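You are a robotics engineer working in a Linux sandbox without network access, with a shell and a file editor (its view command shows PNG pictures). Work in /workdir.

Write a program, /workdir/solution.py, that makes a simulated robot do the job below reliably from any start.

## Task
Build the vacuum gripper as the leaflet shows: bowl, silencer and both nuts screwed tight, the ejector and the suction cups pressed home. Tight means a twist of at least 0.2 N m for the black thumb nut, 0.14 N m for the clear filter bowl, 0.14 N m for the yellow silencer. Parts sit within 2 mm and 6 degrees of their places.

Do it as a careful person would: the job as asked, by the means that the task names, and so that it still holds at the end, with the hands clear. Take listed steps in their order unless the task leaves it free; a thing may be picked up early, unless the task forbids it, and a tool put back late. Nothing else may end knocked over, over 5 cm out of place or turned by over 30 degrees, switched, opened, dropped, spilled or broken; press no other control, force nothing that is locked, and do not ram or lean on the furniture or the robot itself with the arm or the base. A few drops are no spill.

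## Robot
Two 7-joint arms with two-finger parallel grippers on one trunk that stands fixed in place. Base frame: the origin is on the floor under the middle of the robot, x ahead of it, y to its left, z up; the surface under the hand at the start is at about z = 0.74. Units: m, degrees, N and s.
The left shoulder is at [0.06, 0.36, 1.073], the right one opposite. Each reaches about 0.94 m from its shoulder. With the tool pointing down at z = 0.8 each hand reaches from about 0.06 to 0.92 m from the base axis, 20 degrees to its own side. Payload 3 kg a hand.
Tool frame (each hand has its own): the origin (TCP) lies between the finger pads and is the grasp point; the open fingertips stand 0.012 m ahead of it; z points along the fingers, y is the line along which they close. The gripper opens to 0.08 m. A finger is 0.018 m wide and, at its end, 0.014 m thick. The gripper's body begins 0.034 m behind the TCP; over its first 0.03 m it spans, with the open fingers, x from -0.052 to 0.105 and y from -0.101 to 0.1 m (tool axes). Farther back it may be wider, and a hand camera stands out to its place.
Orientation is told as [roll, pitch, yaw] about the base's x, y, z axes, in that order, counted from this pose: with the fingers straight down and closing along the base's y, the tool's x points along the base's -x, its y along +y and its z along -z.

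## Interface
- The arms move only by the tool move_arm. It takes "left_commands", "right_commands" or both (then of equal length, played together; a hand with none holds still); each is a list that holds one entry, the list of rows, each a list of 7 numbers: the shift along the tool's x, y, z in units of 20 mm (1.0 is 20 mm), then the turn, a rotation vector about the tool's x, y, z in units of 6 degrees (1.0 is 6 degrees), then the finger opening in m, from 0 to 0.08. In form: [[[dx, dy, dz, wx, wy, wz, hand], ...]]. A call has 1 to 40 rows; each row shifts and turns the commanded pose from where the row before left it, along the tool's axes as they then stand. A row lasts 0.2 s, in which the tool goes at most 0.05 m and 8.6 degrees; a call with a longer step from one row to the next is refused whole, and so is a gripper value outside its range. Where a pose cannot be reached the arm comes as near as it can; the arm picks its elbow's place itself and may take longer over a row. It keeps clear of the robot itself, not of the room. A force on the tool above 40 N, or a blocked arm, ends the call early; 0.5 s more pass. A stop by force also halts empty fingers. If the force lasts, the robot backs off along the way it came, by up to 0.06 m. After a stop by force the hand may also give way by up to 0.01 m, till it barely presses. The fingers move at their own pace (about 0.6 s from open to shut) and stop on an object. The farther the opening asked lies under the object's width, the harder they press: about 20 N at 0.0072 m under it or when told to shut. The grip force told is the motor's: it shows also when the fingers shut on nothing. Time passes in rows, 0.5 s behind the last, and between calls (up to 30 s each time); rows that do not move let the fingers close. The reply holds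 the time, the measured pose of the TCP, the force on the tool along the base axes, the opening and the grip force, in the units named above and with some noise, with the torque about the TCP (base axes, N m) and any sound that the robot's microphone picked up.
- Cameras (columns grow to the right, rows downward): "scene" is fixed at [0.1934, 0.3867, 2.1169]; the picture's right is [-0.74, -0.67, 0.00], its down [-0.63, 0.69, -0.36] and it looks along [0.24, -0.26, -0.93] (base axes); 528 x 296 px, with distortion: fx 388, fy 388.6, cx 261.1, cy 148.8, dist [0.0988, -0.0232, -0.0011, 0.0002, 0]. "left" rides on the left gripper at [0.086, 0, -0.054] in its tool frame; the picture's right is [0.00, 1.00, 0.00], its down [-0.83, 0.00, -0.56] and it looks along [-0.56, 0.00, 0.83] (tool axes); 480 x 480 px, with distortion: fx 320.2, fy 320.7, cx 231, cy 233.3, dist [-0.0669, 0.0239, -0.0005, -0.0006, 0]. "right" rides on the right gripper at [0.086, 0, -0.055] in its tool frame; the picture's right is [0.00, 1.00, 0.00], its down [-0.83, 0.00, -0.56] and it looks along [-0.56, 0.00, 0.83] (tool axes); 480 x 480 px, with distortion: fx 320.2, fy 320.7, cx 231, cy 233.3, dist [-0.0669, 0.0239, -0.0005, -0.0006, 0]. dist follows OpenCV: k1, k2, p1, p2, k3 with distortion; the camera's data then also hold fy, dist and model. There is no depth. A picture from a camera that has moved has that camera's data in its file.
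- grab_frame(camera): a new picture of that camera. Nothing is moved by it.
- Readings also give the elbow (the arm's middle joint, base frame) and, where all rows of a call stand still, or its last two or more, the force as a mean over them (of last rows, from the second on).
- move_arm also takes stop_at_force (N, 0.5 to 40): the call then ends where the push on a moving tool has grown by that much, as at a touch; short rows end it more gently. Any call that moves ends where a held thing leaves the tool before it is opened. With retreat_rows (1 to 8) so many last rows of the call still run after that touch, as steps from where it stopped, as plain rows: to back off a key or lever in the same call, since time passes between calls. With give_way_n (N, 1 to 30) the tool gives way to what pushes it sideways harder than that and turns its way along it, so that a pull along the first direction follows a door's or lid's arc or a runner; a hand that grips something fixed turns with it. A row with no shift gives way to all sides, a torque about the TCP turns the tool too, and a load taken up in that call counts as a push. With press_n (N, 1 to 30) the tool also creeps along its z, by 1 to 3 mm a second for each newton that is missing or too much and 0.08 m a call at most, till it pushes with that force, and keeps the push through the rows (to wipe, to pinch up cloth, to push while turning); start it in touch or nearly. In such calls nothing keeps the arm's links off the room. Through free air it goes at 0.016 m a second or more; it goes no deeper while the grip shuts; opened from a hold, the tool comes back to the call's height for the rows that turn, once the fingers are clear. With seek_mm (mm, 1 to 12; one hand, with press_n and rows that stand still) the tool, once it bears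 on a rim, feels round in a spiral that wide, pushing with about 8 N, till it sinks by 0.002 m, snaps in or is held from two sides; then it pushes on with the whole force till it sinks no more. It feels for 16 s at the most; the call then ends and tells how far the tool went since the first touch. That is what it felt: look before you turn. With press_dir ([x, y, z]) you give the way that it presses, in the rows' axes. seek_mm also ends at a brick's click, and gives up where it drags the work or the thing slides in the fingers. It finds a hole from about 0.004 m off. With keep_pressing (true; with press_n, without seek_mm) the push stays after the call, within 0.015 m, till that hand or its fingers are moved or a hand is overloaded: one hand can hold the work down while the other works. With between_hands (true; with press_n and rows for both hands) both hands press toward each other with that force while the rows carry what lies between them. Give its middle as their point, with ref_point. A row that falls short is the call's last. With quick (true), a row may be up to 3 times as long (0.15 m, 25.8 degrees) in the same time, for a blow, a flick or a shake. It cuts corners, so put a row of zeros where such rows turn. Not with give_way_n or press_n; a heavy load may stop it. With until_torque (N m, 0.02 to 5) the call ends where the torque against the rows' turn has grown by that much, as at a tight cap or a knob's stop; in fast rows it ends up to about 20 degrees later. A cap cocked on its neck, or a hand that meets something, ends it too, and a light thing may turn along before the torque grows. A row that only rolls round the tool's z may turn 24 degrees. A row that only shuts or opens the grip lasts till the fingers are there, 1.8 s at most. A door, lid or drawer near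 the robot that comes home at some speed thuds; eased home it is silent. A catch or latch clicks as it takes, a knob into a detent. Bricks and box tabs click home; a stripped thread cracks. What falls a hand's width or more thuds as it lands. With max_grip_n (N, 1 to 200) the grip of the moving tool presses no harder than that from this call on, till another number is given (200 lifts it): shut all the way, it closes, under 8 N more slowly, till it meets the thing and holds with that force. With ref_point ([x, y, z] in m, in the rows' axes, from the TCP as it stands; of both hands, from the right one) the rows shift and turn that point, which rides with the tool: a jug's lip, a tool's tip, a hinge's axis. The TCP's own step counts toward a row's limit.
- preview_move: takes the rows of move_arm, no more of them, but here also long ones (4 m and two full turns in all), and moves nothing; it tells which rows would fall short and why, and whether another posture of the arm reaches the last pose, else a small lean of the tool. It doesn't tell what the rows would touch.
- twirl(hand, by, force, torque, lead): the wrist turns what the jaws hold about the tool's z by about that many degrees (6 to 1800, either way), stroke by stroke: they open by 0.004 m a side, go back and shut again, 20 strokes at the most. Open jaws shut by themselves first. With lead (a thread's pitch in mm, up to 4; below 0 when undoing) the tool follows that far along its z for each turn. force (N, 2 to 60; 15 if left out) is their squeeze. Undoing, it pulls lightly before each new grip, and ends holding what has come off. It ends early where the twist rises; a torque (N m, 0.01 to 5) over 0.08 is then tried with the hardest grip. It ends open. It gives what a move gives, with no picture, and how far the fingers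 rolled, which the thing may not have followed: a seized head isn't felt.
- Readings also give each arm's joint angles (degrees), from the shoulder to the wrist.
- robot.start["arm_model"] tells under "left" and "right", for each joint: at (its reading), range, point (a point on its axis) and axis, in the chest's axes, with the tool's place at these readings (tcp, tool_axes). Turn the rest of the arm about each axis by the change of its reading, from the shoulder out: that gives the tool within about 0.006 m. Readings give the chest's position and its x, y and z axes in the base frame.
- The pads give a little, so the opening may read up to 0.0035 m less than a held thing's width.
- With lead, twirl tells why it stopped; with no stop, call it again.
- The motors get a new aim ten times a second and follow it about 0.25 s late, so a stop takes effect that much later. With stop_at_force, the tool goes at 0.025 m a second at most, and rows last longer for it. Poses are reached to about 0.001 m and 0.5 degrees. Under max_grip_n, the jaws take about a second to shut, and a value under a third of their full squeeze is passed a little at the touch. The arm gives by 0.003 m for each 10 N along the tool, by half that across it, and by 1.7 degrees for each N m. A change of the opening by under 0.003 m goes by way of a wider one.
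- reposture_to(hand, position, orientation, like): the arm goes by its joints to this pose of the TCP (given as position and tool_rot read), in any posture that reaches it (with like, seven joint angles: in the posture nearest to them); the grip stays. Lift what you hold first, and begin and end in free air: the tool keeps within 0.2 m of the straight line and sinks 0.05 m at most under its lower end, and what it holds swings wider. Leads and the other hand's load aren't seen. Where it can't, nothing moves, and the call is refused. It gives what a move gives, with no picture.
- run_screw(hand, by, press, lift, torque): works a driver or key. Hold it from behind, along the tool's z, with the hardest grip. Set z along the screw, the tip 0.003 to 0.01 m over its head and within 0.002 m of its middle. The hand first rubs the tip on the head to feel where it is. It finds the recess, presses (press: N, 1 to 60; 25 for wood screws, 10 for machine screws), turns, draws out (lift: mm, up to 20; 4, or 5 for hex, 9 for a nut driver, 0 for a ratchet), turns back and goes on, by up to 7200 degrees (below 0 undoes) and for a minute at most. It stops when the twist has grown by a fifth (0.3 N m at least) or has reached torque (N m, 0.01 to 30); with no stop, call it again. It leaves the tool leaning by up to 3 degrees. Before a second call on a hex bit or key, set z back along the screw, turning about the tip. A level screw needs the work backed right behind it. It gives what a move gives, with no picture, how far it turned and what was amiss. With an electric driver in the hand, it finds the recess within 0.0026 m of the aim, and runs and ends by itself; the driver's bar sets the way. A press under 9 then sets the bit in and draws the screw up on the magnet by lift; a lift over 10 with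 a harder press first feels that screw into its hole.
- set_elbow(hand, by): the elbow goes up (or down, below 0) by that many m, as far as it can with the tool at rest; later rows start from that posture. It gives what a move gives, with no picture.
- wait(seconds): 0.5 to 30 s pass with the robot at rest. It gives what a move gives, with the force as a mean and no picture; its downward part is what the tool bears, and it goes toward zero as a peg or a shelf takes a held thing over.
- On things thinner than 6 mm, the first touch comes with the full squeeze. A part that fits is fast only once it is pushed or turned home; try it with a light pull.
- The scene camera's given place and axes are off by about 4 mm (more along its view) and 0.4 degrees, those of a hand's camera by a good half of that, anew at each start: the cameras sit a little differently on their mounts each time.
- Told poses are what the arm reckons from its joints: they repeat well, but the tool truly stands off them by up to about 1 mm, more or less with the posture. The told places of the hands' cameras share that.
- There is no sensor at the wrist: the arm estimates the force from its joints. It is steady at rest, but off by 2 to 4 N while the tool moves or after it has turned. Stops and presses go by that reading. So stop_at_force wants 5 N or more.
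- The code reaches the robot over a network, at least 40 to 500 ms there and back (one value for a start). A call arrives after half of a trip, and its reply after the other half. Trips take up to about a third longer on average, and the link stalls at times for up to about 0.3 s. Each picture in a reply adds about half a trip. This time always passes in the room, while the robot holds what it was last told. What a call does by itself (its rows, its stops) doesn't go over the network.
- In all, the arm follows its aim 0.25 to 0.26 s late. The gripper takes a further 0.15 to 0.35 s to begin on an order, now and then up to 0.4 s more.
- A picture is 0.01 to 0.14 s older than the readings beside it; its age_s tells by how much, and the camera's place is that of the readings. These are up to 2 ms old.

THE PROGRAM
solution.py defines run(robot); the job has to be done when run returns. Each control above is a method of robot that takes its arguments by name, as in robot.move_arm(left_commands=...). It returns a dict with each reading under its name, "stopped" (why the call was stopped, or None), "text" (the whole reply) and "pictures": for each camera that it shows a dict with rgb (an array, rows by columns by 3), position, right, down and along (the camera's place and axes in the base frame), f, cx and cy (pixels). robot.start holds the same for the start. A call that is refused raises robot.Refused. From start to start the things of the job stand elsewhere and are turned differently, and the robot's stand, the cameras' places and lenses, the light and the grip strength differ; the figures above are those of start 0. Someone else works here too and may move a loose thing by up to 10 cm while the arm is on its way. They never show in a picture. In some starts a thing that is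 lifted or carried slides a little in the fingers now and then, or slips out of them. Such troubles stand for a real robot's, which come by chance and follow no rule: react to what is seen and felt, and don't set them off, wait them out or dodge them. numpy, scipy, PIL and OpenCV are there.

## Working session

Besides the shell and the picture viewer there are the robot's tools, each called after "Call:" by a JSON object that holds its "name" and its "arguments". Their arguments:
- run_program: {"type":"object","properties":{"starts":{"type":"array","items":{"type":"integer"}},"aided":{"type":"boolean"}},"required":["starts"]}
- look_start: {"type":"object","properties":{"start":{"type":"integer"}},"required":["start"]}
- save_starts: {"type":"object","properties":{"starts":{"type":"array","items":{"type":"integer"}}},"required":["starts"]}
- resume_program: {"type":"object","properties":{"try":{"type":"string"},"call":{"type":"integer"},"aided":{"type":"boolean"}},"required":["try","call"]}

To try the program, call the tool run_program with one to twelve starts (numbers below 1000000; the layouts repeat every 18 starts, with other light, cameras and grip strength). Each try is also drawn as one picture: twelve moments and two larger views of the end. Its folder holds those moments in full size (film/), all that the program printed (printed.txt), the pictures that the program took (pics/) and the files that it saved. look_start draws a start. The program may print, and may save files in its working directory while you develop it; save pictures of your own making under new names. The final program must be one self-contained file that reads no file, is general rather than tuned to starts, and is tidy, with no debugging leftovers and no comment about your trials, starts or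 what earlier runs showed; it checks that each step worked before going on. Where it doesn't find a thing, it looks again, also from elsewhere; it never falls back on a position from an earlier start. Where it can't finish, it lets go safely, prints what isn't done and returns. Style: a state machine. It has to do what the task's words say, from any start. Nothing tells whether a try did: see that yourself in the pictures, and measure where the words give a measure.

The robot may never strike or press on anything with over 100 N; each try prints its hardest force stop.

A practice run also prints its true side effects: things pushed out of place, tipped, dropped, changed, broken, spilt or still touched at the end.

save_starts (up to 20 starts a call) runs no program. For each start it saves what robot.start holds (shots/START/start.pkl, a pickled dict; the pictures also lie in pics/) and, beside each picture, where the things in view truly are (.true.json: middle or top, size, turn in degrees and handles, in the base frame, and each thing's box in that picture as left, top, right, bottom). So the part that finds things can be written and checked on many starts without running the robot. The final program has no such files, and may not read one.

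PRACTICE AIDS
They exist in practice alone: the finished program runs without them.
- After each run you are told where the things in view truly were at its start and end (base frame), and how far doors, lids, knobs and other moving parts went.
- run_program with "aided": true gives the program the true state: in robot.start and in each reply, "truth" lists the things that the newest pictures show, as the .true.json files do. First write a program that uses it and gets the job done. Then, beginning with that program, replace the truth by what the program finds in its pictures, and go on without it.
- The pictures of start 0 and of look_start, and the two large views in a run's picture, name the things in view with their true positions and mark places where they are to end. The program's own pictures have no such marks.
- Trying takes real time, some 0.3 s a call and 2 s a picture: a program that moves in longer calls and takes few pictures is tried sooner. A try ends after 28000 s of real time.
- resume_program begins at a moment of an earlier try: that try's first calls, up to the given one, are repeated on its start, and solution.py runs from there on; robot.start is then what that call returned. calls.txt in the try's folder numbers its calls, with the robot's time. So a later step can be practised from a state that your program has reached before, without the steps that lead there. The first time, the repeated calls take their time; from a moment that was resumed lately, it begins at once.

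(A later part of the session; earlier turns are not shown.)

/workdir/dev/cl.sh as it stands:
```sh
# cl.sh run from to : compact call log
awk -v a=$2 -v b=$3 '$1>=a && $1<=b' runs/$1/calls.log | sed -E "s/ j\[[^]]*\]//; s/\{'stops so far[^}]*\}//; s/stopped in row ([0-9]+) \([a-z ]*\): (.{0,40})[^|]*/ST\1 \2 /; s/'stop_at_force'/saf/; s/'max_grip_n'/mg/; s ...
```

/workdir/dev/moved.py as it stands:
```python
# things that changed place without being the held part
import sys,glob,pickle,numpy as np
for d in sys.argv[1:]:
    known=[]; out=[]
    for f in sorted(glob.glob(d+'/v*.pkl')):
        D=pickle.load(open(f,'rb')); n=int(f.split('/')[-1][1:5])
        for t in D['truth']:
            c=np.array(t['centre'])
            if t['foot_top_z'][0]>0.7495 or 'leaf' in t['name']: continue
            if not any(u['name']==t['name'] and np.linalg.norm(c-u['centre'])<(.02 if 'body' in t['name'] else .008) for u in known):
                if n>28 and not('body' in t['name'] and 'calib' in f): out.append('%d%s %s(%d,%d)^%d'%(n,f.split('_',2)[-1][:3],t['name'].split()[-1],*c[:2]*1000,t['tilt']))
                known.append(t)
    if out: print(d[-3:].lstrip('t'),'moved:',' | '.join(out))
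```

Call:
{"name": "run_program", "arguments": {"starts": [82,83,84,85,86,87,88,89,90,91,92,93], "aided": true}}

```text
start 82: the program ran to its end; ended at 1157 s after 597 calls; force stops 0; side effects: none; picture: runs/025_start82/film.png
truly, at the start (base frame, m): silver gripper body middle [0.628, 0.233, 0.766], turned 172.0 degrees; red cross bar middle [0.613, 0.409, 0.753], turned 25.0 degrees; red cross bar middle [0.418, 0.38, 0.753], turned 111.0 degrees; white filter element middle [0.576, 0.133, 0.764], turned -91.0 degrees; black thumb nut middle [0.681, 0.032, 0.748], turned -92.0 degrees; black thumb nut middle [0.606, 0.535, 0.748], turned -18.0 degrees; blue suction cup middle [0.452, -0.076, 0.752], turned -160.0 degrees; blue suction cup middle [0.65, 0.125, 0.752], turned 55.0 degrees; blue suction cup middle [0.722, -0.223, 0.752], turned 69.0 degrees; blue suction cup middle [0.606, -0.202, 0.752], turned 121.0 degrees; red ejector cartridge middle [0.58, -0.12, 0.764], turned 80.0 degrees; clear filter bowl middle [0.654, -0.32, 0.758], turned 67.0 degrees; yellow silencer middle [0.695, -0.141, 0.763], turned 63.0 degrees; black cartridge stand middle [0.555, -0.06, 0.749], turned -90.0 degrees; leaflet middle [0.913, 0.046, 0.873], turned -91.0 degrees
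truly, at the end (base frame, m): silver gripper body middle [0.425, 0.074, 0.766], turned 82.0 degrees; red cross bar middle [0.436, 0.149, 0.783], turned 82.0 degrees; red cross bar middle [0.415, -0.001, 0.783], turned 82.0 degrees; white filter element middle [0.422, 0.05, 0.776], turned -114.0 degrees; black thumb nut middle [0.437, 0.149, 0.788], turned -136.0 degrees; black thumb nut middle [0.414, -0.001, 0.788], turned -81.0 degrees; blue suction cup middle [0.472, -0.01, 0.799], turned -138.0 degrees; blue suction cup middle [0.493, 0.141, 0.799], turned 3.0 degrees; blue suction cup middle [0.378, 0.157, 0.799], turned 16.0 degrees; blue suction cup middle [0.357, 0.007, 0.799], turned 123.0 degrees; clear filter bowl middle [0.422, 0.05, 0.788], turned 104.0 degrees; yellow silencer middle [0.429, 0.098, 0.793], turned 100.0 degrees

start 83: the program ran to its end; ended at 1109 s after 554 calls; force stops 0; side effects: none; picture: runs/025_start83/film.png
truly, at the start (base frame, m): silver gripper body middle [0.599, 0.109, 0.766], turned -82.0 degrees; red cross bar middle [0.533, 0.301, 0.753], turned -52.0 degrees; red cross bar middle [0.414, 0.147, 0.753], turned 45.0 degrees; black thumb nut middle [0.671, 0.359, 0.748], turned -37.0 degrees; black thumb nut middle [0.701, 0.508, 0.748], turned -77.0 degrees; blue suction cup middle [0.358, -0.144, 0.752], turned 88.0 degrees; blue suction cup middle [0.51, -0.249, 0.752], turned -138.0 degrees; blue suction cup middle [0.698, -0.077, 0.752], turned -81.0 degrees; blue suction cup middle [0.452, -0.056, 0.752], turned 109.0 degrees; red ejector cartridge middle [0.739, -0.064, 0.764], turned -179.0 degrees; clear filter bowl middle [0.648, -0.146, 0.758], turned -59.0 degrees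; yellow silencer middle [0.499, -0.132, 0.763], turned 100.0 degrees; black cartridge stand middle [0.555, -0.06, 0.749], turned -90.0 degrees; leaflet middle [0.908, 0.142, 0.873], turned -88.0 degrees
truly, at the end (base frame, m): silver gripper body middle [0.548, 0.084, 0.766], turned -95.0 degrees; red cross bar middle [0.542, 0.009, 0.783], turned -95.0 degrees; red cross bar middle [0.555, 0.16, 0.783], turned 85.0 degrees; white filter element middle [0.551, 0.108, 0.776], turned 42.0 degrees; black thumb nut middle [0.555, 0.16, 0.788], turned -110.0 degrees; black thumb nut middle [0.542, 0.009, 0.788], turned -136.0 degrees; blue suction cup middle [0.612, 0.155, 0.799], turned -173.0 degrees; blue suction cup middle [0.484, 0.014, 0.799], turned -127.0 degrees; blue suction cup middle [0.6, 0.004, 0.799], turned -55.0 degrees; blue suction cup middle [0.497, 0.165, 0.799], turned 29.0 degrees; clear filter bowl middle [0.55, 0.108, 0.788], turned -34.0 degrees; yellow silencer middle [0.546, 0.061, 0.793], turned 110.0 degrees

start 84: the program ran to its end; ended at 1698 s after 835 calls; force stops 3, the hardest at 40 N; side effects: none; picture: runs/025_start84/film.png
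truly, at the start (base frame, m): silver gripper body middle [0.619, 0.036, 0.766], turned -84.0 degrees; red cross bar middle [0.638, 0.18, 0.753], turned 101.0 degrees; red cross bar middle [0.445, 0.303, 0.753], turned 67.0 degrees; white filter element middle [0.713, -0.214, 0.764], turned 15.0 degrees; black thumb nut middle [0.709, 0.365, 0.748], turned 6.0 degrees; black thumb nut middle [0.51, 0.069, 0.748], turned -10.0 degrees; blue suction cup middle [0.429, 0.136, 0.752], turned -66.0 degrees; blue suction cup middle [0.466, 0.008, 0.752], turned 42.0 degrees; blue suction cup middle [0.544, -0.178, 0.752], turned -85.0 degrees; blue suction cup middle [0.464, -0.082, 0.752], turned 10.0 degrees; red ejector cartridge middle [0.703, 0.02, 0.764], turned 104.0 degrees; clear filter bowl middle [0.644, -0.328, 0.758], turned 36.0 degrees; yellow silencer middle [0.503, -0.304, 0.763], turned 146.0 degrees; black cartridge stand middle [0.555, -0.11, 0.749], turned -90.0 degrees; leaflet middle [0.884, 0.023, 0.873], turned -82.0 degrees
truly, at the end (base frame, m): silver gripper body middle [0.333, -0.001, 0.766], turned -98.0 degrees; red cross bar middle [0.322, -0.077, 0.783], turned -98.0 degrees; red cross bar middle [0.343, 0.074, 0.783], turned -97.0 degrees; white filter element middle [0.336, 0.022, 0.776], turned 51.0 degrees; black thumb nut middle [0.322, -0.077, 0.788], turned -134.0 degrees; black thumb nut middle [0.343, 0.074, 0.788], turned -81.0 degrees; blue suction cup middle [0.264, -0.069, 0.799], turned 77.0 degrees; blue suction cup middle [0.285, 0.082, 0.799], turned 49.0 degrees; blue suction cup middle [0.379, -0.085, 0.799], turned -49.0 degrees; blue suction cup middle [0.4, 0.067, 0.799], turned 78.0 degrees; clear filter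 bowl middle [0.336, 0.022, 0.788], turned 86.0 degrees; yellow silencer middle [0.329, -0.025, 0.793], turned -176.0 degrees; black cartridge stand middle [0.555, -0.11, 0.749], turned -90.0 degrees

start 85: the program ran to its end; ended at 1146 s after 566 calls; force stops 0; side effects: none; picture: runs/025_start85/film.png
truly, at the start (base frame, m): silver gripper body middle [0.554, 0.174, 0.766], turned -150.0 degrees; red cross bar middle [0.416, 0.335, 0.753], turned -89.0 degrees; red cross bar middle [0.684, 0.459, 0.753], turned 21.0 degrees; white filter element middle [0.598, -0.155, 0.764], turned -84.0 degrees; black thumb nut middle [0.751, 0.171, 0.748], turned 132.0 degrees; black thumb nut middle [0.685, 0.309, 0.748], turned -14.0 degrees; blue suction cup middle [0.749, 0.008, 0.752], turned -94.0 degrees; blue suction cup middle [0.413, 0.083, 0.752], turned -108.0 degrees; blue suction cup middle [0.6, -0.236, 0.752], turned 127.0 degrees; blue suction cup middle [0.775, -0.172, 0.752], turned 103.0 degrees; red ejector cartridge middle [0.65, -0.037, 0.764], turned -5.0 degrees; clear filter bowl middle [0.673, 0.012, 0.758], turned -70.0 degrees; yellow silencer middle [0.544, -0.161, 0.763], turned 87.0 degrees; black cartridge stand middle [0.555, -0.06, 0.749], turned -90.0 degrees; leaflet middle [0.896, 0.111, 0.873], turned -94.0 degrees
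truly, at the end (base frame, m): silver gripper body middle [0.54, 0.092, 0.766], turned -94.0 degrees; red cross bar middle [0.544, 0.168, 0.783], turned -93.0 degrees; red cross bar middle [0.536, 0.016, 0.783], turned -94.0 degrees; white filter element middle [0.542, 0.116, 0.776], turned -58.0 degrees; black thumb nut middle [0.535, 0.016, 0.788], turned 78.0 degrees; black thumb nut middle [0.545, 0.168, 0.788], turned -79.0 degrees; blue suction cup middle [0.594, 0.013, 0.799], turned 127.0 degrees; blue suction cup middle [0.487, 0.171, 0.799], turned -96.0 degrees; blue suction cup middle [0.602, 0.164, 0.799], turned -133.0 degrees; blue suction cup middle [0.478, 0.02, 0.799], turned 114.0 degrees; clear filter bowl middle [0.541, 0.116, 0.788], turned -73.0 degrees; yellow silencer middle [0.538, 0.068, 0.793], turned 113.0 degrees

start 86: the program ran to its end; ended at 1158 s after 563 calls; force stops 0; side effects: none; picture: runs/025_start86/film.png
truly, at the start (base frame, m): silver gripper body middle [0.623, 0.136, 0.766], turned -80.0 degrees; red cross bar middle [0.543, 0.298, 0.753], turned -85.0 degrees; red cross bar middle [0.395, 0.18, 0.753], turned 99.0 degrees; white filter element middle [0.746, 0.143, 0.764], turned -66.0 degrees; black thumb nut middle [0.706, 0.306, 0.748], turned 154.0 degrees; black thumb nut middle [0.664, 0.377, 0.748], turned 115.0 degrees; blue suction cup middle [0.462, -0.183, 0.752], turned -31.0 degrees; blue suction cup middle [0.428, 0.12, 0.752], turned 43.0 degrees; blue suction cup middle [0.564, -0.176, 0.752], turned -14.0 degrees; blue suction cup middle [0.819, -0.091, 0.752], turned -160.0 degrees; red ejector cartridge middle [0.525, 0.104, 0.764], turned -53.0 degrees;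 clear filter bowl middle [0.759, -0.031, 0.758], turned 125.0 degrees; yellow silencer middle [0.737, 0.226, 0.763], turned -99.0 degrees; black cartridge stand middle [0.555, -0.06, 0.749], turned -90.0 degrees
truly, at the end (base frame, m): silver gripper body middle [0.399, -0.013, 0.766], turned -94.0 degrees; red cross bar middle [0.394, -0.089, 0.783], turned 86.0 degrees; red cross bar middle [0.405, 0.062, 0.783], turned 86.0 degrees; white filter element middle [0.401, 0.011, 0.776], turned -130.0 degrees; black thumb nut middle [0.394, -0.089, 0.788], turned 26.0 degrees; black thumb nut middle [0.404, 0.062, 0.788], turned -139.0 degrees; blue suction cup middle [0.462, 0.058, 0.799], turned 86.0 degrees; blue suction cup middle [0.347, 0.066, 0.799], turned 37.0 degrees; blue suction cup middle [0.337, -0.085, 0.799], turned -5.0 degrees; blue suction cup middle [0.452, -0.093, 0.799], turned -90.0 degrees; clear filter bowl middle [0.401, 0.011, 0.788], turned 151.0 degrees; yellow silencer middle [0.397, -0.037, 0.793], turned -148.0 degrees

start 87: the program ran to its end; ended at 1122 s after 576 calls; force stops 0; side effects: none; picture: runs/025_start87/film.png
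truly, at the start (base frame, m): silver gripper body middle [0.446, 0.112, 0.766], turned -77.0 degrees; red cross bar middle [0.682, 0.384, 0.753], turned 56.0 degrees; red cross bar middle [0.504, 0.365, 0.753], turned 163.0 degrees; white filter element middle [0.651, -0.181, 0.764], turned -146.0 degrees; black thumb nut middle [0.678, 0.468, 0.748], turned 47.0 degrees; black thumb nut middle [0.642, 0.191, 0.748], turned 111.0 degrees; blue suction cup middle [0.703, -0.044, 0.752], turned -158.0 degrees; blue suction cup middle [0.406, -0.032, 0.752], turned 30.0 degrees; blue suction cup middle [0.457, -0.134, 0.752], turned 158.0 degrees; blue suction cup middle [0.707, -0.116, 0.752], turned 160.0 degrees; red ejector cartridge middle [0.683, 0.109, 0.764], turned 91.0 degrees; clear filter bowl middle [0.488, -0.275, 0.758], turned 96.0 degrees; yellow silencer middle [0.588, -0.14, 0.763], turned 15.0 degrees; black cartridge stand middle [0.555, -0.06, 0.749], turned -90.0 degrees; leaflet middle [0.903, 0.114, 0.873], turned -90.0 degrees
truly, at the end (base frame, m): silver gripper body middle [0.516, 0.079, 0.766], turned -97.0 degrees; red cross bar middle [0.506, 0.003, 0.783], turned -97.0 degrees; red cross bar middle [0.524, 0.154, 0.783], turned -97.0 degrees; white filter element middle [0.518, 0.103, 0.776], turned -123.0 degrees; black thumb nut middle [0.507, 0.003, 0.788], turned -26.0 degrees; black thumb nut middle [0.525, 0.154, 0.788], turned 99.0 degrees; blue suction cup middle [0.564, -0.004, 0.799], turned -136.0 degrees; blue suction cup middle [0.467, 0.161, 0.799], turned -37.0 degrees; blue suction cup middle [0.582, 0.147, 0.799], turned -89.0 degrees; blue suction cup middle [0.448, 0.01, 0.799], turned 170.0 degrees; clear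 filter bowl middle [0.519, 0.103, 0.788], turned 118.0 degrees; yellow silencer middle [0.513, 0.055, 0.793], turned 23.0 degrees

start 88: the program ran to its end; ended at 551 s after 313 calls; force stops 0; side effects: none; picture: runs/025_start88/film.png
truly, at the start (base frame, m): silver gripper body middle [0.673, 0.263, 0.766], turned -4.0 degrees; red cross bar middle [0.653, -0.027, 0.753], turned -176.0 degrees; red cross bar middle [0.443, -0.028, 0.753], turned -158.0 degrees; white filter element middle [0.639, -0.376, 0.764], turned 86.0 degrees; black thumb nut middle [0.51, 0.165, 0.748], turned -161.0 degrees; blue suction cup middle [0.563, -0.268, 0.752], turned -6.0 degrees; blue suction cup middle [0.596, -0.056, 0.752], turned -158.0 degrees; blue suction cup middle [0.455, -0.214, 0.752], turned 41.0 degrees; blue suction cup middle [0.648, -0.142, 0.752], turned -52.0 degrees; red ejector cartridge middle [0.537, -0.026, 0.764], turned 159.0 degrees; clear filter bowl middle [0.754, -0.132, 0.758], turned 178.0 degrees; yellow silencer middle [0.685, -0.319, 0.763], turned 130.0 degrees; black cartridge stand middle [0.555, -0.16, 0.749], turned -90.0 degrees; leaflet middle [0.894, -0.019, 0.873], turned -91.0 degrees
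truly, at the end (base frame, m): silver gripper body middle [0.344, 0.005, 0.766], turned -92.0 degrees; red cross bar middle [0.653, -0.027, 0.753], turned -176.0 degrees; red cross bar middle [0.443, -0.028, 0.753], turned -158.0 degrees; black thumb nut middle [0.51, 0.165, 0.748], turned -161.0 degrees; black thumb nut middle [0.384, 0.258, 0.748], turned -107.0 degrees; blue suction cup middle [0.563, -0.268, 0.752], turned -6.0 degrees; blue suction cup middle [0.596, -0.056, 0.752], turned -158.0 degrees; blue suction cup middle [0.455, -0.214, 0.752], turned 41.0 degrees; blue suction cup middle [0.648, -0.142, 0.752], turned -52.0 degrees; red ejector cartridge middle [0.537, -0.026, 0.764], turned 159.0 degrees; clear filter bowl middle [0.754, -0.132, 0.758], turned 178.0 degrees; yellow silencer middle [0.685, -0.319, 0.763], turned 130.0 degrees; black cartridge stand middle [0.555, -0.16, 0.749], turned -90.0 degrees

start 89: the program ran to its end; ended at 1239 s after 572 calls; force stops 0; side effects: none; picture: runs/025_start89/film.png
truly, at the start (base frame, m): silver gripper body middle [0.587, 0.108, 0.766], turned -98.0 degrees; red cross bar middle [0.53, 0.472, 0.753], turned 82.0 degrees; red cross bar middle [0.694, 0.313, 0.753], turned -172.0 degrees; white filter element middle [0.46, 0.12, 0.764], turned 71.0 degrees; black thumb nut middle [0.383, 0.402, 0.748], turned 174.0 degrees; black thumb nut middle [0.57, 0.388, 0.748], turned 55.0 degrees; blue suction cup middle [0.464, -0.053, 0.752], turned -58.0 degrees; blue suction cup middle [0.417, 0.116, 0.752], turned -10.0 degrees; blue suction cup middle [0.669, -0.284, 0.752], turned -86.0 degrees; blue suction cup middle [0.526, -0.335, 0.752], turned 108.0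 degrees; red ejector cartridge middle [0.698, 0.067, 0.764], turned 69.0 degrees; clear filter bowl middle [0.685, 0.197, 0.758], turned 126.0 degrees; yellow silencer middle [0.656, -0.132, 0.763], turned 27.0 degrees; black cartridge stand middle [0.555, -0.06, 0.749], turned -90.0 degrees
truly, at the end (base frame, m): silver gripper body middle [0.542, 0.085, 0.766], turned -97.0 degrees; red cross bar middle [0.552, 0.16, 0.783], turned 83.0 degrees; red cross bar middle [0.534, 0.009, 0.783], turned 83.0 degrees; white filter element middle [0.546, 0.109, 0.776], turned 19.0 degrees; black thumb nut middle [0.552, 0.16, 0.788], turned 100.0 degrees; black thumb nut middle [0.533, 0.009, 0.788], turned 10.0 degrees; blue suction cup middle [0.609, 0.153, 0.799], turned 100.0 degrees; blue suction cup middle [0.494, 0.167, 0.799], turned 12.0 degrees; blue suction cup middle [0.591, 0.002, 0.799], turned -32.0 degrees; blue suction cup middle [0.476, 0.016, 0.799], turned 130.0 degrees; clear filter bowl middle [0.545, 0.109, 0.788], turned 108.0 degrees; yellow silencer middle [0.539, 0.061, 0.793], turned 50.0 degrees

start 90: the program ran to its end; ended at 1159 s after 560 calls; force stops 0; side effects: none; picture: runs/025_start90/film.png
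truly, at the start (base frame, m): silver gripper body middle [0.589, 0.185, 0.766], turned -89.0 degrees; red cross bar middle [0.542, 0.331, 0.753], turned 78.0 degrees; red cross bar middle [0.679, 0.443, 0.753], turned -176.0 degrees; white filter element middle [0.485, 0.147, 0.764], turned 67.0 degrees; black thumb nut middle [0.606, 0.461, 0.748], turned 112.0 degrees; black thumb nut middle [0.354, 0.236, 0.748], turned -39.0 degrees; blue suction cup middle [0.508, -0.289, 0.752], turned 179.0 degrees; blue suction cup middle [0.696, 0.26, 0.752], turned -85.0 degrees; blue suction cup middle [0.747, -0.082, 0.752], turned 41.0 degrees; blue suction cup middle [0.557, -0.127, 0.752], turned -106.0 degrees; red ejector cartridge middle [0.463, -0.108, 0.764], turned 88.0 degrees; clear filter bowl middle [0.503, -0.104, 0.758], turned -110.0 degrees; yellow silencer middle [0.69, -0.124, 0.763], turned -147.0 degrees; black cartridge stand middle [0.555, -0.01, 0.749], turned -90.0 degrees; leaflet middle [0.881, 0.168, 0.873], turned -92.0 degrees
truly, at the end (base frame, m): silver gripper body middle [0.4, 0.072, 0.766], turned -93.0 degrees; red cross bar middle [0.404, 0.148, 0.783], turned -92.0 degrees; red cross bar middle [0.398, -0.004, 0.783], turned 87.0 degrees; white filter element middle [0.401, 0.096, 0.776], turned 47.0 degrees; black thumb nut middle [0.397, -0.004, 0.788], turned -30.0 degrees; black thumb nut middle [0.404, 0.148, 0.788], turned -76.0 degrees; blue suction cup middle [0.346, 0.15, 0.799], turned 131.0 degrees; blue suction cup middle [0.34, -0.001, 0.799], turned -43.0 degrees; blue suction cup middle [0.456, -0.007, 0.799], turned 83.0 degrees; blue suction cup middle [0.462, 0.145, 0.799], turned 11.0 degrees; clear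 filter bowl middle [0.402, 0.096, 0.788], turned -46.0 degrees; yellow silencer middle [0.399, 0.048, 0.793], turned -32.0 degrees

start 91: the program ran to its end; ended at 1076 s after 558 calls; force stops 1, the hardest at 40 N; side effects: none; picture: runs/025_start91/film.png
truly, at the start (base frame, m): silver gripper body middle [0.635, 0.129, 0.766], turned 3.0 degrees; red cross bar middle [0.756, 0.227, 0.753], turned -93.0 degrees; red cross bar middle [0.513, 0.394, 0.753], turned 74.0 degrees; white filter element middle [0.786, 0.084, 0.764], turned 85.0 degrees; black thumb nut middle [0.775, 0.286, 0.748], turned 32.0 degrees; black thumb nut middle [0.733, 0.4, 0.748], turned -91.0 degrees; blue suction cup middle [0.489, 0.114, 0.752], turned 147.0 degrees; blue suction cup middle [0.784, 0.013, 0.752], turned 123.0 degrees; blue suction cup middle [0.494, 0.018, 0.752], turned 107.0 degrees; blue suction cup middle [0.581, -0.164, 0.752], turned -161.0 degrees; red ejector cartridge middle [0.648, 0.011, 0.764], turned 79.0 degrees; clear filter bowl middle [0.411, -0.013, 0.758], turned 45.0 degrees; yellow silencer middle [0.496, -0.178, 0.763], turned -173.0 degrees; black cartridge stand middle [0.605, -0.06, 0.749], turned -90.0 degrees; leaflet middle [0.951, 0.102, 0.873], turned -93.0 degrees
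truly, at the end (base frame, m): silver gripper body middle [0.341, 0.045, 0.766], turned -103.0 degrees; red cross bar middle [0.325, -0.03, 0.783], turned 78.0 degrees; red cross bar middle [0.357, 0.119, 0.783], turned -102.0 degrees; white filter element middle [0.346, 0.068, 0.776], turned 40.0 degrees; black thumb nut middle [0.324, -0.03, 0.788], turned -16.0 degrees; black thumb nut middle [0.357, 0.119, 0.788], turned -174.0 degrees; blue suction cup middle [0.414, 0.107, 0.799], turned 73.0 degrees; blue suction cup middle [0.382, -0.042, 0.799], turned -24.0 degrees; blue suction cup middle [0.3, 0.131, 0.799], turned 111.0 degrees; blue suction cup middle [0.268, -0.018, 0.799], turned -156.0 degrees; clear filter bowl middle [0.346, 0.068, 0.788], turned 47.0 degrees; yellow silencer middle [0.336, 0.021, 0.793], turned -156.0 degrees

start 92: the program ran to its end; ended at 1375 s after 638 calls; force stops 0; side effects: none; picture: runs/025_start92/film.png
truly, at the start (base frame, m): silver gripper body middle [0.619, 0.185, 0.766], turned 105.0 degrees; red cross bar middle [0.677, 0.388, 0.753], turned -82.0 degrees; red cross bar middle [0.506, 0.446, 0.753], turned 122.0 degrees; white filter element middle [0.505, 0.139, 0.764], turned -74.0 degrees; black thumb nut middle [0.727, 0.19, 0.748], turned -55.0 degrees; black thumb nut middle [0.615, 0.511, 0.748], turned -97.0 degrees; blue suction cup middle [0.72, -0.208, 0.752], turned -73.0 degrees; blue suction cup middle [0.622, -0.19, 0.752], turned -36.0 degrees; blue suction cup middle [0.798, -0.163, 0.752], turned 96.0 degrees; blue suction cup middle [0.427, -0.032, 0.752], turned -62.0 degrees; red ejector cartridge middle [0.574, 0.018, 0.764], turned -170.0 degrees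; clear filter bowl middle [0.425, -0.154, 0.758], turned 134.0 degrees; yellow silencer middle [0.692, -0.015, 0.763], turned -98.0 degrees; black cartridge stand middle [0.555, -0.06, 0.749], turned -90.0 degrees; leaflet middle [0.884, 0.109, 0.873], turned -83.0 degrees
truly, at the end (base frame, m): silver gripper body middle [0.435, 0.097, 0.766], turned 84.0 degrees; red cross bar middle [0.443, 0.172, 0.783], turned -96.0 degrees; red cross bar middle [0.428, 0.021, 0.783], turned 84.0 degrees; white filter element middle [0.433, 0.073, 0.776], turned -76.0 degrees; black thumb nut middle [0.443, 0.172, 0.788], turned -161.0 degrees; black thumb nut middle [0.428, 0.021, 0.788], turned -159.0 degrees; blue suction cup middle [0.501, 0.166, 0.799], turned 58.0 degrees; blue suction cup middle [0.371, 0.027, 0.799], turned -29.0 degrees; blue suction cup middle [0.386, 0.178, 0.799], turned 46.0 degrees; blue suction cup middle [0.486, 0.015, 0.799], turned -53.0 degrees; clear filter bowl middle [0.433, 0.073, 0.788], turned 143.0 degrees; yellow silencer middle [0.438, 0.121, 0.793], turned -68.0 degrees

start 93: the program ran to its end; ended at 1416 s after 678 calls; force stops 2, the hardest at 40 N; side effects: none; picture: runs/025_start93/film.png
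truly, at the start (base frame, m): silver gripper body middle [0.573, 0.159, 0.766], turned -97.0 degrees; red cross bar middle [0.706, 0.228, 0.753], turned -146.0 degrees; red cross bar middle [0.591, 0.394, 0.753], turned -142.0 degrees; white filter element middle [0.476, -0.023, 0.764], turned -41.0 degrees; black thumb nut middle [0.349, 0.302, 0.748], turned 142.0 degrees; black thumb nut middle [0.608, 0.034, 0.748], turned -89.0 degrees; blue suction cup middle [0.433, 0.239, 0.752], turned 12.0 degrees; blue suction cup middle [0.648, -0.053, 0.752], turned 82.0 degrees; blue suction cup middle [0.49, 0.027, 0.752], turned 99.0 degrees; blue suction cup middle [0.514, -0.195, 0.752], turned 47.0 degrees; red ejector cartridge middle [0.579, -0.307, 0.764], turned -128.0 degrees; clear filter bowl middle [0.357, -0.116, 0.758], turned -19.0 degrees; yellow silencer middle [0.721, 0.113, 0.763], turned 172.0 degrees; black cartridge stand middle [0.555, -0.06, 0.749], turned -90.0 degrees
truly, at the end (base frame, m): silver gripper body middle [0.368, 0.023, 0.766], turned -97.0 degrees; red cross bar middle [0.359, -0.052, 0.783], turned -97.0 degrees; red cross bar middle [0.377, 0.098, 0.783], turned 83.0 degrees; white filter element middle [0.371, 0.047, 0.776], turned -29.0 degrees; black thumb nut middle [0.378, 0.099, 0.788], turned 69.0 degrees; black thumb nut middle [0.359, -0.052, 0.788], turned 163.0 degrees; blue suction cup middle [0.435, 0.091, 0.799], turned -39.0 degrees; blue suction cup middle [0.417, -0.06, 0.799], turned 152.0 degrees; blue suction cup middle [0.319, 0.106, 0.799], turned -55.0 degrees; blue suction cup middle [0.302, -0.045, 0.799], turned 55.0 degrees; clear filter bowl middle [0.371, 0.047, 0.788], turned -11.0 degrees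; yellow silencer middle [0.365, -0.001, 0.793], turned 119.0 degrees
```

```bash
cd /workdir; python dev/ev.py runs/025*; python dev/moved.py runs/025* | cut -c1-200
```

```text
82 w8 | 370 nut wig 47,48,48 | 370 nut insert: thumb nut does not go on | 585 r The vacuum gripper is built.
83 w6 | 543 r The vacuum gripper is built.
84 w9 | 87 bowl wig 41,41,38,38,38 | 314 nut REFUSED move_arm row 1 steps farther than a row can; nothing moved | 320 nut tighten: row 1 steps farther than a row can; nothing moved | 337 nut The thumb nut is not home yet | 385 nut REFUSED move_arm row 1 steps farther than a row can; nothing moved | 385 nut tighten: row 1 steps farther than a row can; nothing moved | 394 nut The thumb nut is not home yet | 502 nut tighten: 1 (right): held thing left tool | 521 nut The thumb nut is not home yet | 568 nut tighten: 1 (right): held thing left tool | 575 nut The thumb nut is not home yet | 622 nut tighten: 1 (right): held thing left tool | 641 nut The thumb nut is not home yet | 821 r The vacuum gripper is built.
    slides 84 w26 [ 0  0 -4]^1
85 w5 | 237 bar fetch: cross bar is not where it was | 554 l The vacuum gripper is built.
    slides 455 w26 [0 2 1]^1
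86 w12 | 272 bar wig 46,42,35,34,32 | 366 nut wig 53,53,53 | 551 r The vacuum gripper is built.
87 w8 | 351 nut wig 49,49,49 | 351 nut insert: thumb nut does not go on | 564 r The vacuum gripper is built.
    slides 348 w24 [-1  0 -3]^0
88 w1 | 66 elem release: 1 (right): held thing left tool | 98 elem fetch: no filter element is in sight | 128 elem fetch: no filter element is in sight | 158 elem fetch: no filter element is in sight | 189 elem fetch: no filter element is in sight | 219 elem fetch: no filter element is in sight | 249 elem fetch: no filter element is in sight | 280 elem fetch: no filter element is in sight | 309 elem fetch: no filter element is in sight | 309 elem Not done: filter element, filter bowl, ejector, silencer, cross bar, cross 
89 w4 | 560 r The vacuum gripper is built.
90 w5 | 250 bar fetch: cross bar is not in fingers | 548 r The vacuum gripper is built.
    slides 236 w20 [-1  0 -2]^4
91 w6 | 546 l The vacuum gripper is built.
92 w18 | 179 sile wig 38,38,38 | 247 bar wig 53,49,46,45,44 | 247 bar insert: cross bar does not go on | 292 bar fetch: cross bar is not where it was | 580 cup wig 56,56,54 | 626 r The vacuum gripper is built.
93 w9 | 383 nut run_down: 7 (right): force on tool passed its limit at 40 N (readings are f | 393 nut The thumb nut is not home yet | 516 cup wig 55,55,55 | 516 cup insert: suction cup does not go on | 666 r The vacuum gripper is built.
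85 moved: 241fet bar(337,339)^0
88 moved: 75sur body(344,5)^0
90 moved: 254fet bar(681,505)^0
92 moved: 295fet bar(436,468)^0
```

```bash
cd /workdir; sh dev/cl.sh 025_start88 60 76 230; grep -m1 "left the tool" runs/025_start88/printed.txt | cut -c1-300
```

```text
60 118.6 aim r n26 at[340.3 68.2 135.7] rot[0.0, -0.1, 100.6] F[-0.6, 0.9, 0.1] Tz-0.01 w11.2 g26 | [ 0.7 -2.2 -19.7] foot 92 yaw 139 tilt 0 body[341. 41.] -95
62 120.3 aim r n4 at[339.2 68.1 95.5] rot[-0.1, -0.1, 100.6] F[-0.1, 2.6, -0.5] Tz-0.16 w11.2 g26 | [ 0.8 -2.1 -19.5] foot 52 yaw 139 tilt 0 body[341. 41.] -95
63 121.7 aim r n4 {saf: 8} at[340.1 68.8 84.7] rot[0.0, -0.1, 100.6] F[0.6, -2.4, 0.2] Tz0.17 w11.2 g25 | [ 0.9 -2.8 -19.7] foot 41 yaw 139 tilt 0 body[341. 41.] -95
64 123.6 insert r n22 {saf: 8} at[340.9 68.6 80.5] rot[0.0, -0.1, 100.5] F[1.1, 0.4, 0.1] Tz-0.03 w11.2 g25 ST7 changed by as much | [ 1.1 -2.6 -19.5] foot 37 yaw 139 tilt 1 body[341. 41.] -95
65 126.5 insert r n11 at[340.5 68.3 78.9] rot[-0.1, 0.1, 100.8] F[-0.9, -0.7, -0.5] Tz-0.02 w11.2 g25 | [ 1.5 -2.3 -19.9] foot 35 yaw 139 tilt 1 body[340. 41.] -94
66 131.1 insert r n19 {saf: 8} at[340.8 68.5 55.9] rot[-0.1, 0.1, 100.8] F[1.5, 0.1, 1.7] Tz0.0 w11.2 g26 ST19 changed by as much | [ 1.2 -2.5 -19.9] foot 12 yaw 139 tilt 1 body[340. 41.] -94
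67 132.2 release r n1 at[341.4 67.3 55. ] rot[0.1, 0.0, 100.7] F[1.3, 0.6, -0.7] Tz-0.01 w0.0 g21 ST1 the held thing left the tool; the comman | [ 3.6 -38.3 -19. ] foot 12 yaw 133 tilt 0 body[344. 5.] -92
68 133.5 recover r n1 {mg: 200} at[341.3 67.2 55. ] rot[0.1, 0.0, 100.7] F[1.3, 0.9, -0.9] Tz-0.01 w10.0 g0 | [ 3.7 -38.2 -19. ] foot 12 yaw 133 tilt 0 body[344. 5.] -92
69 135.7 recover r n8 at[340.6 67.9 139.6] rot[0.1, 0.0, 100.7] F[-0.1, 0.7, -1.1] Tz-0.08 w10.0 g0 | [ 4.4 -38.9 -103.6] foot 12 yaw 133 tilt 0 body[344. 5.] -92
70 136.9 recover l n1 {mg: 200} at[369.9 440. 330.1] rot[0.1, -0.2, 0.0] F[-0.6, -0.3, -0.7] Tz-0.14 w66.0 g0 | [ -24.9 -411. -294.1] foot 12 yaw 133 tilt 0 body[344. 5.] -92
71 137.7 recover l n1 at[369.9 440. 330.1] rot[0.1, -0.2, 0.0] F[-1.3, 0.1, -0.8] Tz-0.15 w66.0 g0 | [ -24.9 -411. -294.1] foot 12 yaw 133 tilt 0 body[344. 5.] -92
72 138.8 survey r n2 at[340.5 67.5 190.3] rot[0.1, -0.1, 100.7] F[1.3, 1.8, -2.1] Tz-0.1 w10.0 g0 | [ 4.5 -38.5 -154.3] foot 12 yaw 133 tilt 0 body[344. 5.] -92
73 141.1 survey repo r n0 {'hand': 'right', 'position': [0.37, -0.3601, 1.07], 'orientation': [0, 0, 0], 'like': [np.float64(0.0), -45, 0, 155, 0, 70, np.float64(0.0)]} at[ 370.1 -360.4 329.8] rot[0.0, 0.1, 0.0] F[-0.5, 0.9, 1.5] 
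74 144.1 survey l n11 at[386.9 476.6 277.8] rot[0.1, 12.1, 0.0] F[-1.7, -1.6, -1.2] Tz-0.11 w80.0 g0 | [ -41.9 -447.6 -241.8] foot 12 yaw 133 tilt 0 body[344. 5.] -92
76 148.1 survey l n16 at[386.1 226.2 278.2] rot[0.1, 12.0, 0.0] F[-1.2, -1.7, 0.0] Tz-0.19 w80.0 g0 | [ -41.1 -197.2 -242.2] foot 12 yaw 133 tilt 0 body[344. 5.] -92
Setback in release: stopped in row 1 (right hand): the held thing left the tool; the commanded pose is now the measured one
```

```bash
cd /workdir; grep -n "nut" runs/025_start84/printed.txt | cut -c1-150 | head -24;  sh dev/cl.sh 025_start84 308 337 250 | sed 's/body\[/b[/'
```

```text
72: 279  603.6 check      nut      l foot 30.0 w10.4 cpu0.2 
73:        spot nut L0.87 z-0.5 err [-1.2  1.8] 0
74: 285  620.1 fetch      nut      l foot 30.0 w24.1 cpu0.3 | part-tcp[ 0.9 -1.8 -5.9] foot 0 yaw -11 tilt 0 body[337.  -7.] -93
76: 293  626.8 aim        nut      l foot 56 w24.1 cpu0.1 | part-tcp[ 0.7 -1.9 -6. ] foot 55 yaw -44 tilt 1 body[337.  -7.] -93
77: 297  629.0 insert     nut      l foot 45.8 w23.8 cpu0.0 | part-tcp[ 0.9 -2.4 -5.7] foot 46 yaw -44 tilt 0 body[337.  -7.] -93
78: 298  633.0 release    nut      l foot 45.8 w33.9 cpu0.0 | part-tcp[  0.8  -1.6 -51.1] foot 46 yaw -45 tilt 0 body[337.  -7.] -93
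81: 301  659.3 steady     nut      l foot 45.8 w23.8 cpu0.3 | part-tcp[ 0.7 -1.  -6.3] foot 46 yaw -45 tilt 0 body[337.  -7.] -93
82: 314  719.7 run_down   nut      l foot 40.6 w23.8 cpu0.3 | part-tcp[ 1.1 -0.2 -6. ] foot 41 yaw -164 tilt 0 body[337.  -6.] -93
84: 320  742.0 tighten    nut      l foot 40 w31.9 cpu0.1 | part-tcp[ 0.8 -0.4 -6.2] foot 40 yaw -63 tilt 0 body[337.  -6.] -93
86: 333  749.0 recover    nut      l foot 40 w41.8 cpu0.0 | part-tcp[  1.6  -0.6 -92.1] foot 40 yaw -63 tilt 0 body[337.  -6.] -94
87: 337  801.3 survey     nut      l foot 40 w79.8 cpu4.0 | part-tcp[ -27.8 -370.3 -281.9] foot 40 yaw -63 tilt 0 body[337.  -6.] -94
89:The thumb nut is not home yet
90: 365  817.9 check      nut      l foot 39.8 w11.9 cpu0.2 
93: 372  844.4 steady     nut      l foot 39.8 w24.4 cpu0.3 | part-tcp[-0.2 -2.1 -6.8] foot 40 yaw -62 tilt 0 body[336.  -6.] -93
94: 385  844.4 run_down   nut      l foot 39.8 w24.4 cpu0.0 | part-tcp[-0.2 -2.1 -6.8] foot 40 yaw -62 tilt 0 body[336.  -6.] -93
96: 385  851.9 tighten    nut      l foot 40 w31.9 cpu0.0 | part-tcp[ 1.  -2.2 -6.8] foot 40 yaw -67 tilt 0 body[337.  -7.] -93
98: 390  859.1 recover    nut      l foot 40 w41.8 cpu0.0 | part-tcp[  1.6  -2.1 -92.5] foot 40 yaw -67 tilt 0 body[337.  -7.] -93
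99: 394  910.2 survey     nut      l foot 40 w79.8 cpu4.2 | part-tcp[ -27.8 -370.9 -281.7] foot 40 yaw -67 tilt 0 body[337.  -7.] -93
101:The thumb nut is not home yet
102: 421  928.0 check      nut      l foot 40.0 w12.2 cpu0.2 
105: 429  954.7 steady     nut      l foot 40.0 w24.1 cpu0.3 | part-tcp[ 0.5 -1.4 -8.7] foot 40 yaw -67 tilt 0 body[337.  -7.] -94
106: 442  954.7 run_down   nut      l foot 40.0 w24.1 cpu0.0 | part-tcp[ 0.5 -1.4 -8.7] foot 40 yaw -67 tilt 0 body[337.  -7.] -94
107: 442  987.2 tighten    nut      l foot 40 w33.9 cpu0.1 | part-tcp[  0.1  -1.4 -61.5] foot 40 yaw -81 tilt 0 body[336.  -7.] -94
109: 462 1001.3 check      nut      l foot 39.9 w11.9 cpu0.1 
308 648.6 steady r n1 {mg: 30} at[332.6 -87.1 56.5] rot[0.2, -29.7, 87.1] F[-1.1, 0.7, 1.6] Tz0.02 w5.5 g26 | [ 9.4 156.1 -2.5] foot 46 yaw -45 tilt 0 b[337. -7.] -93
309 652.9 steady l n18 at[341.7 70.2 107.9] rot[-0.1, 0.4, -93.2] F[0.9, 0.3, -1.4] Tz-0.13 w33.9 g0 | [ 0.3 -1.2 -53.9] foot 46 yaw -45 tilt 0 b[337. -7.] -93
311 654.2 steady l n2 at[341.4 70.2 85.7] rot[-0.1, 0.4, -93.3] F[1.2, 0.3, -1.8] Tz-0.02 w33.9 g0 | [ 0.6 -1.2 -31.7] foot 46 yaw -45 tilt 0 b[337. -7.] -93
312 655.9 steady l n5 {saf: 8} at[341. 70.4 65. ] rot[-0.2, 0.4, -93.2] F[-0.4, 0.2, 0.8] Tz-0.09 w33.9 g0 | [ 1. -1.4 -11. ] foot 46 yaw -45 tilt 0 b[337. -7.] -93
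313 657.1 steady l n3 {saf: 8} at[341.4 70. 60.3] rot[-0.1, 0.4, -93.3] F[-0.1, 0.1, -0.1] Tz0.11 w33.9 g0 | [ 0.6 -1. -6.3] foot 46 yaw -45 tilt 0 b[337. -7.] -93
314 659.3 steady l n1 {mg: 30} at[341.3 70. 60.3] rot[-0.1, 0.3, -93.2] F[-0.1, 0.2, -0.3] Tz0.24 w23.8 g26 | [ 0.7 -1. -6.3] foot 46 yaw -45 tilt 0 b[337. -7.] -93
315 669.6 run_down l n34 {mg: 200} at[341.5 70. 59.4] rot[0.0, 0.2, -152.6] F[-1.5, 1.2, 5.7] Tz0.15 w23.8 g30 | [-0.5 -1. -6.4] foot 45 yaw -46 tilt 0 b[337. -7.] -93
316 681.3 run_down l n36 {mg: 200} at[340.5 70.3 58.8] rot[-0.1, 0.1, -152.5] F[-1.1, -0.4, -0.6] Tz-0.01 w23.8 g30 | [-0.5 -1.3 -6.8] foot 44 yaw -47 tilt 0 b[336. -6.] -93
317 692.7 run_down l n36 {mg: 200} at[340.9 69.9 57.5] rot[-0.2, 0.2, -152.6] F[-1.5, -1.1, 0.6] Tz0.26 w23.8 g30 | [ 0.1 0.1 -6.5] foot 43 yaw -47 tilt 0 b[337. -6.] -93
318 704.3 run_down l n36 {mg: 200} at[340.5 70.1 56.2] rot[-0.1, 0.2, -152.5] F[0.4, -0.5, 0.0] Tz0.04 w23.8 g29 | [ 0.5 -0.1 -6.2] foot 42 yaw -46 tilt 0 b[337. -6.] -93
319 715.4 run_down l n36 {mg: 200} at[341.1 70.2 55.2] rot[-0.1, 0.1, -152.7] F[-0.9, -1.5, 0.8] Tz-0.01 w23.8 g29 | [-0.1 -0.2 -6.2] foot 41 yaw -45 tilt 0 b[337. -6.] -93
320 719.7 run_down l n12 {mg: 200} at[340.9 70.2 55. ] rot[-0.2, 0.2, -152.6] F[-1.8, -1.3, 1.0] Tz-0.01 w23.8 g33 | [ 1.1 -0.2 -6. ] foot 41 yaw -164 tilt 0 b[337. -6.] -93
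321 721.1 tighten l n1 {mg: 200} at[340.9 70.2 55. ] rot[-0.2, 0.2, -152.5] F[-0.4, -0.7, 0.0] Tz0.0 w31.9 g0 | [ 1.1 -0.2 -6. ] foot 41 yaw -164 tilt 0 b[337. -6.] -93
322 722.9 tighten l n5 at[341. 70.5 55.6] rot[0.3, 0.4, -34.3] F[1.5, 0.2, -1.7] Tz-0.08 w31.9 g0 | [ 1. -0.5 -6.6] foot 41 yaw -164 tilt 0 b[337. -6.] -93
323 724.1 tighten l n1 {mg: 30} at[341. 70.5 55.6] rot[0.4, 0.4, -34.5] F[1.8, -0.9, 1.0] Tz-0.16 w24.1 g26 | [ 1. -0.5 -6.6] foot 41 yaw -165 tilt 0 b[337. -6.] -94
324 727.2 tighten l n8 {'until_torque': 0.25} at[340.9 70.2 55.3] rot[-0.2, 0.0, -152.3] F[-1.9, 0.1, 1.3] Tz0.16 w23.8 g27 | [ 0.1 -0.2 -7.3] foot 40 yaw 77 tilt 0 b[337. -6.] -93
325 728.5 tighten l n1 {mg: 200} at[340.9 70.2 55.3] rot[-0.2, 0.0, -152.3] F[-1.7, 1.3, 2.1] Tz0.16 w31.9 g0 | [ 0.1 -0.2 -7.3] foot 40 yaw 77 tilt 0 b[337. -6.] -93
326 730.1 tighten l n5 at[341. 70.5 54.8] rot[0.2, 0.4, -33.7] F[-0.4, 1.3, 0.1] Tz0.13 w31.9 g0 | [ 0. -0.5 -6.8] foot 40 yaw 77 tilt 0 b[337. -6.] -93
327 732.3 tighten l n1 {mg: 30} at[340.9 70.1 54.9] rot[0.3, 0.3, -34.6] F[-0.1, 1.4, -0.8] Tz0.03 w24.1 g25 | [ 0.1 -0.1 -6.9] foot 40 yaw 76 tilt 0 b[337. -6.] -93
328 734.6 tighten l n8 {'until_torque': 0.25} at[341.3 70. 54.6] rot[-0.1, 0.1, -152.7] F[-2.4, -2.4, 1.9] Tz0.18 w24.1 g25 | [ 0.7 0. -6.6] foot 40 yaw -42 tilt 0 b[337. -6.] -94
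329 735.8 tighten l n1 {mg: 200} at[341.4 71. 54.7] rot[-0.5, 0.1, -152.6] F[-3.3, -1.0, 3.1] Tz0.13 w31.0 g0 | [ 0.6 -1. -6.7] foot 40 yaw -42 tilt 0 b[337. -6.] -94
330 737.5 tighten l n5 at[341. 70.4 54.3] rot[0.0, 0.0, -33.7] F[-0.5, -0.8, 1.0] Tz-0.13 w31.0 g0 | [ 1. -0.4 -6.3] foot 40 yaw -42 tilt 0 b[337. -6.] -94
331 739.7 tighten l n1 {mg: 30} at[341.3 70.5 54.3] rot[0.3, 0.3, -34.5] F[-0.7, 0.1, 0.7] Tz-0.06 w24.1 g25 | [ 0.7 -0.5 -6.3] foot 40 yaw -42 tilt 0 b[337. -6.] -94
332 740.8 tighten l n8 {'until_torque': 0.25} at[341.2 70.4 54.2] rot[0.2, 0.4, -47.9] F[-1.3, 0.5, 1.3] Tz0.11 w23.8 g24 ST3 the torque grew by the amount asked; the | [ 0.8 -0.4 -6.2] foot 40 yaw -63 tilt 0 b[337. -6.] -93
333 742.0 tighten l n1 {mg: 200} at[341.2 70.4 54.2] rot[0.2, 0.4, -47.9] F[-0.4, -0.1, 0.5] Tz0.07 w31.9 g0 | [ 0.8 -0.4 -6.2] foot 40 yaw -63 tilt 0 b[337. -6.] -93
334 743.5 recover l n1 {mg: 200} at[341.2 70.4 54.2] rot[0.2, 0.4, -47.9] F[-0.6, 0.0, 0.5] Tz0.02 w41.8 g0 | [ 0.8 -0.4 -6.2] foot 40 yaw -63 tilt 0 b[337. -6.] -93
335 745.7 recover l n8 at[340.4 70.6 140.1] rot[0.2, 0.3, -47.9] F[-0.5, 0.0, -0.3] Tz0.02 w41.8 g0 | [ 1.6 -0.6 -92.1] foot 40 yaw -63 tilt 0 b[337. -6.] -94
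336 747.0 recover r n1 {mg: 200} at[332.4 -87. 56.5] rot[0.2, -29.7, 87.1] F[0.6, 0.6, -1.4] Tz-0.08 w15.4 g0 | [ 9.6 157. -8.5] foot 40 yaw -63 tilt 0 b[337. -6.] -94
337 749.0 recover r n7 at[332.5 -87.3 139.6] rot[0.2, -29.7, 87.0] F[0.7, 0.3, -0.2] Tz0.01 w15.4 g0 | [ 9.5 157.3 -91.6] foot 40 yaw -63 tilt 0 b[337. -6.] -94
```

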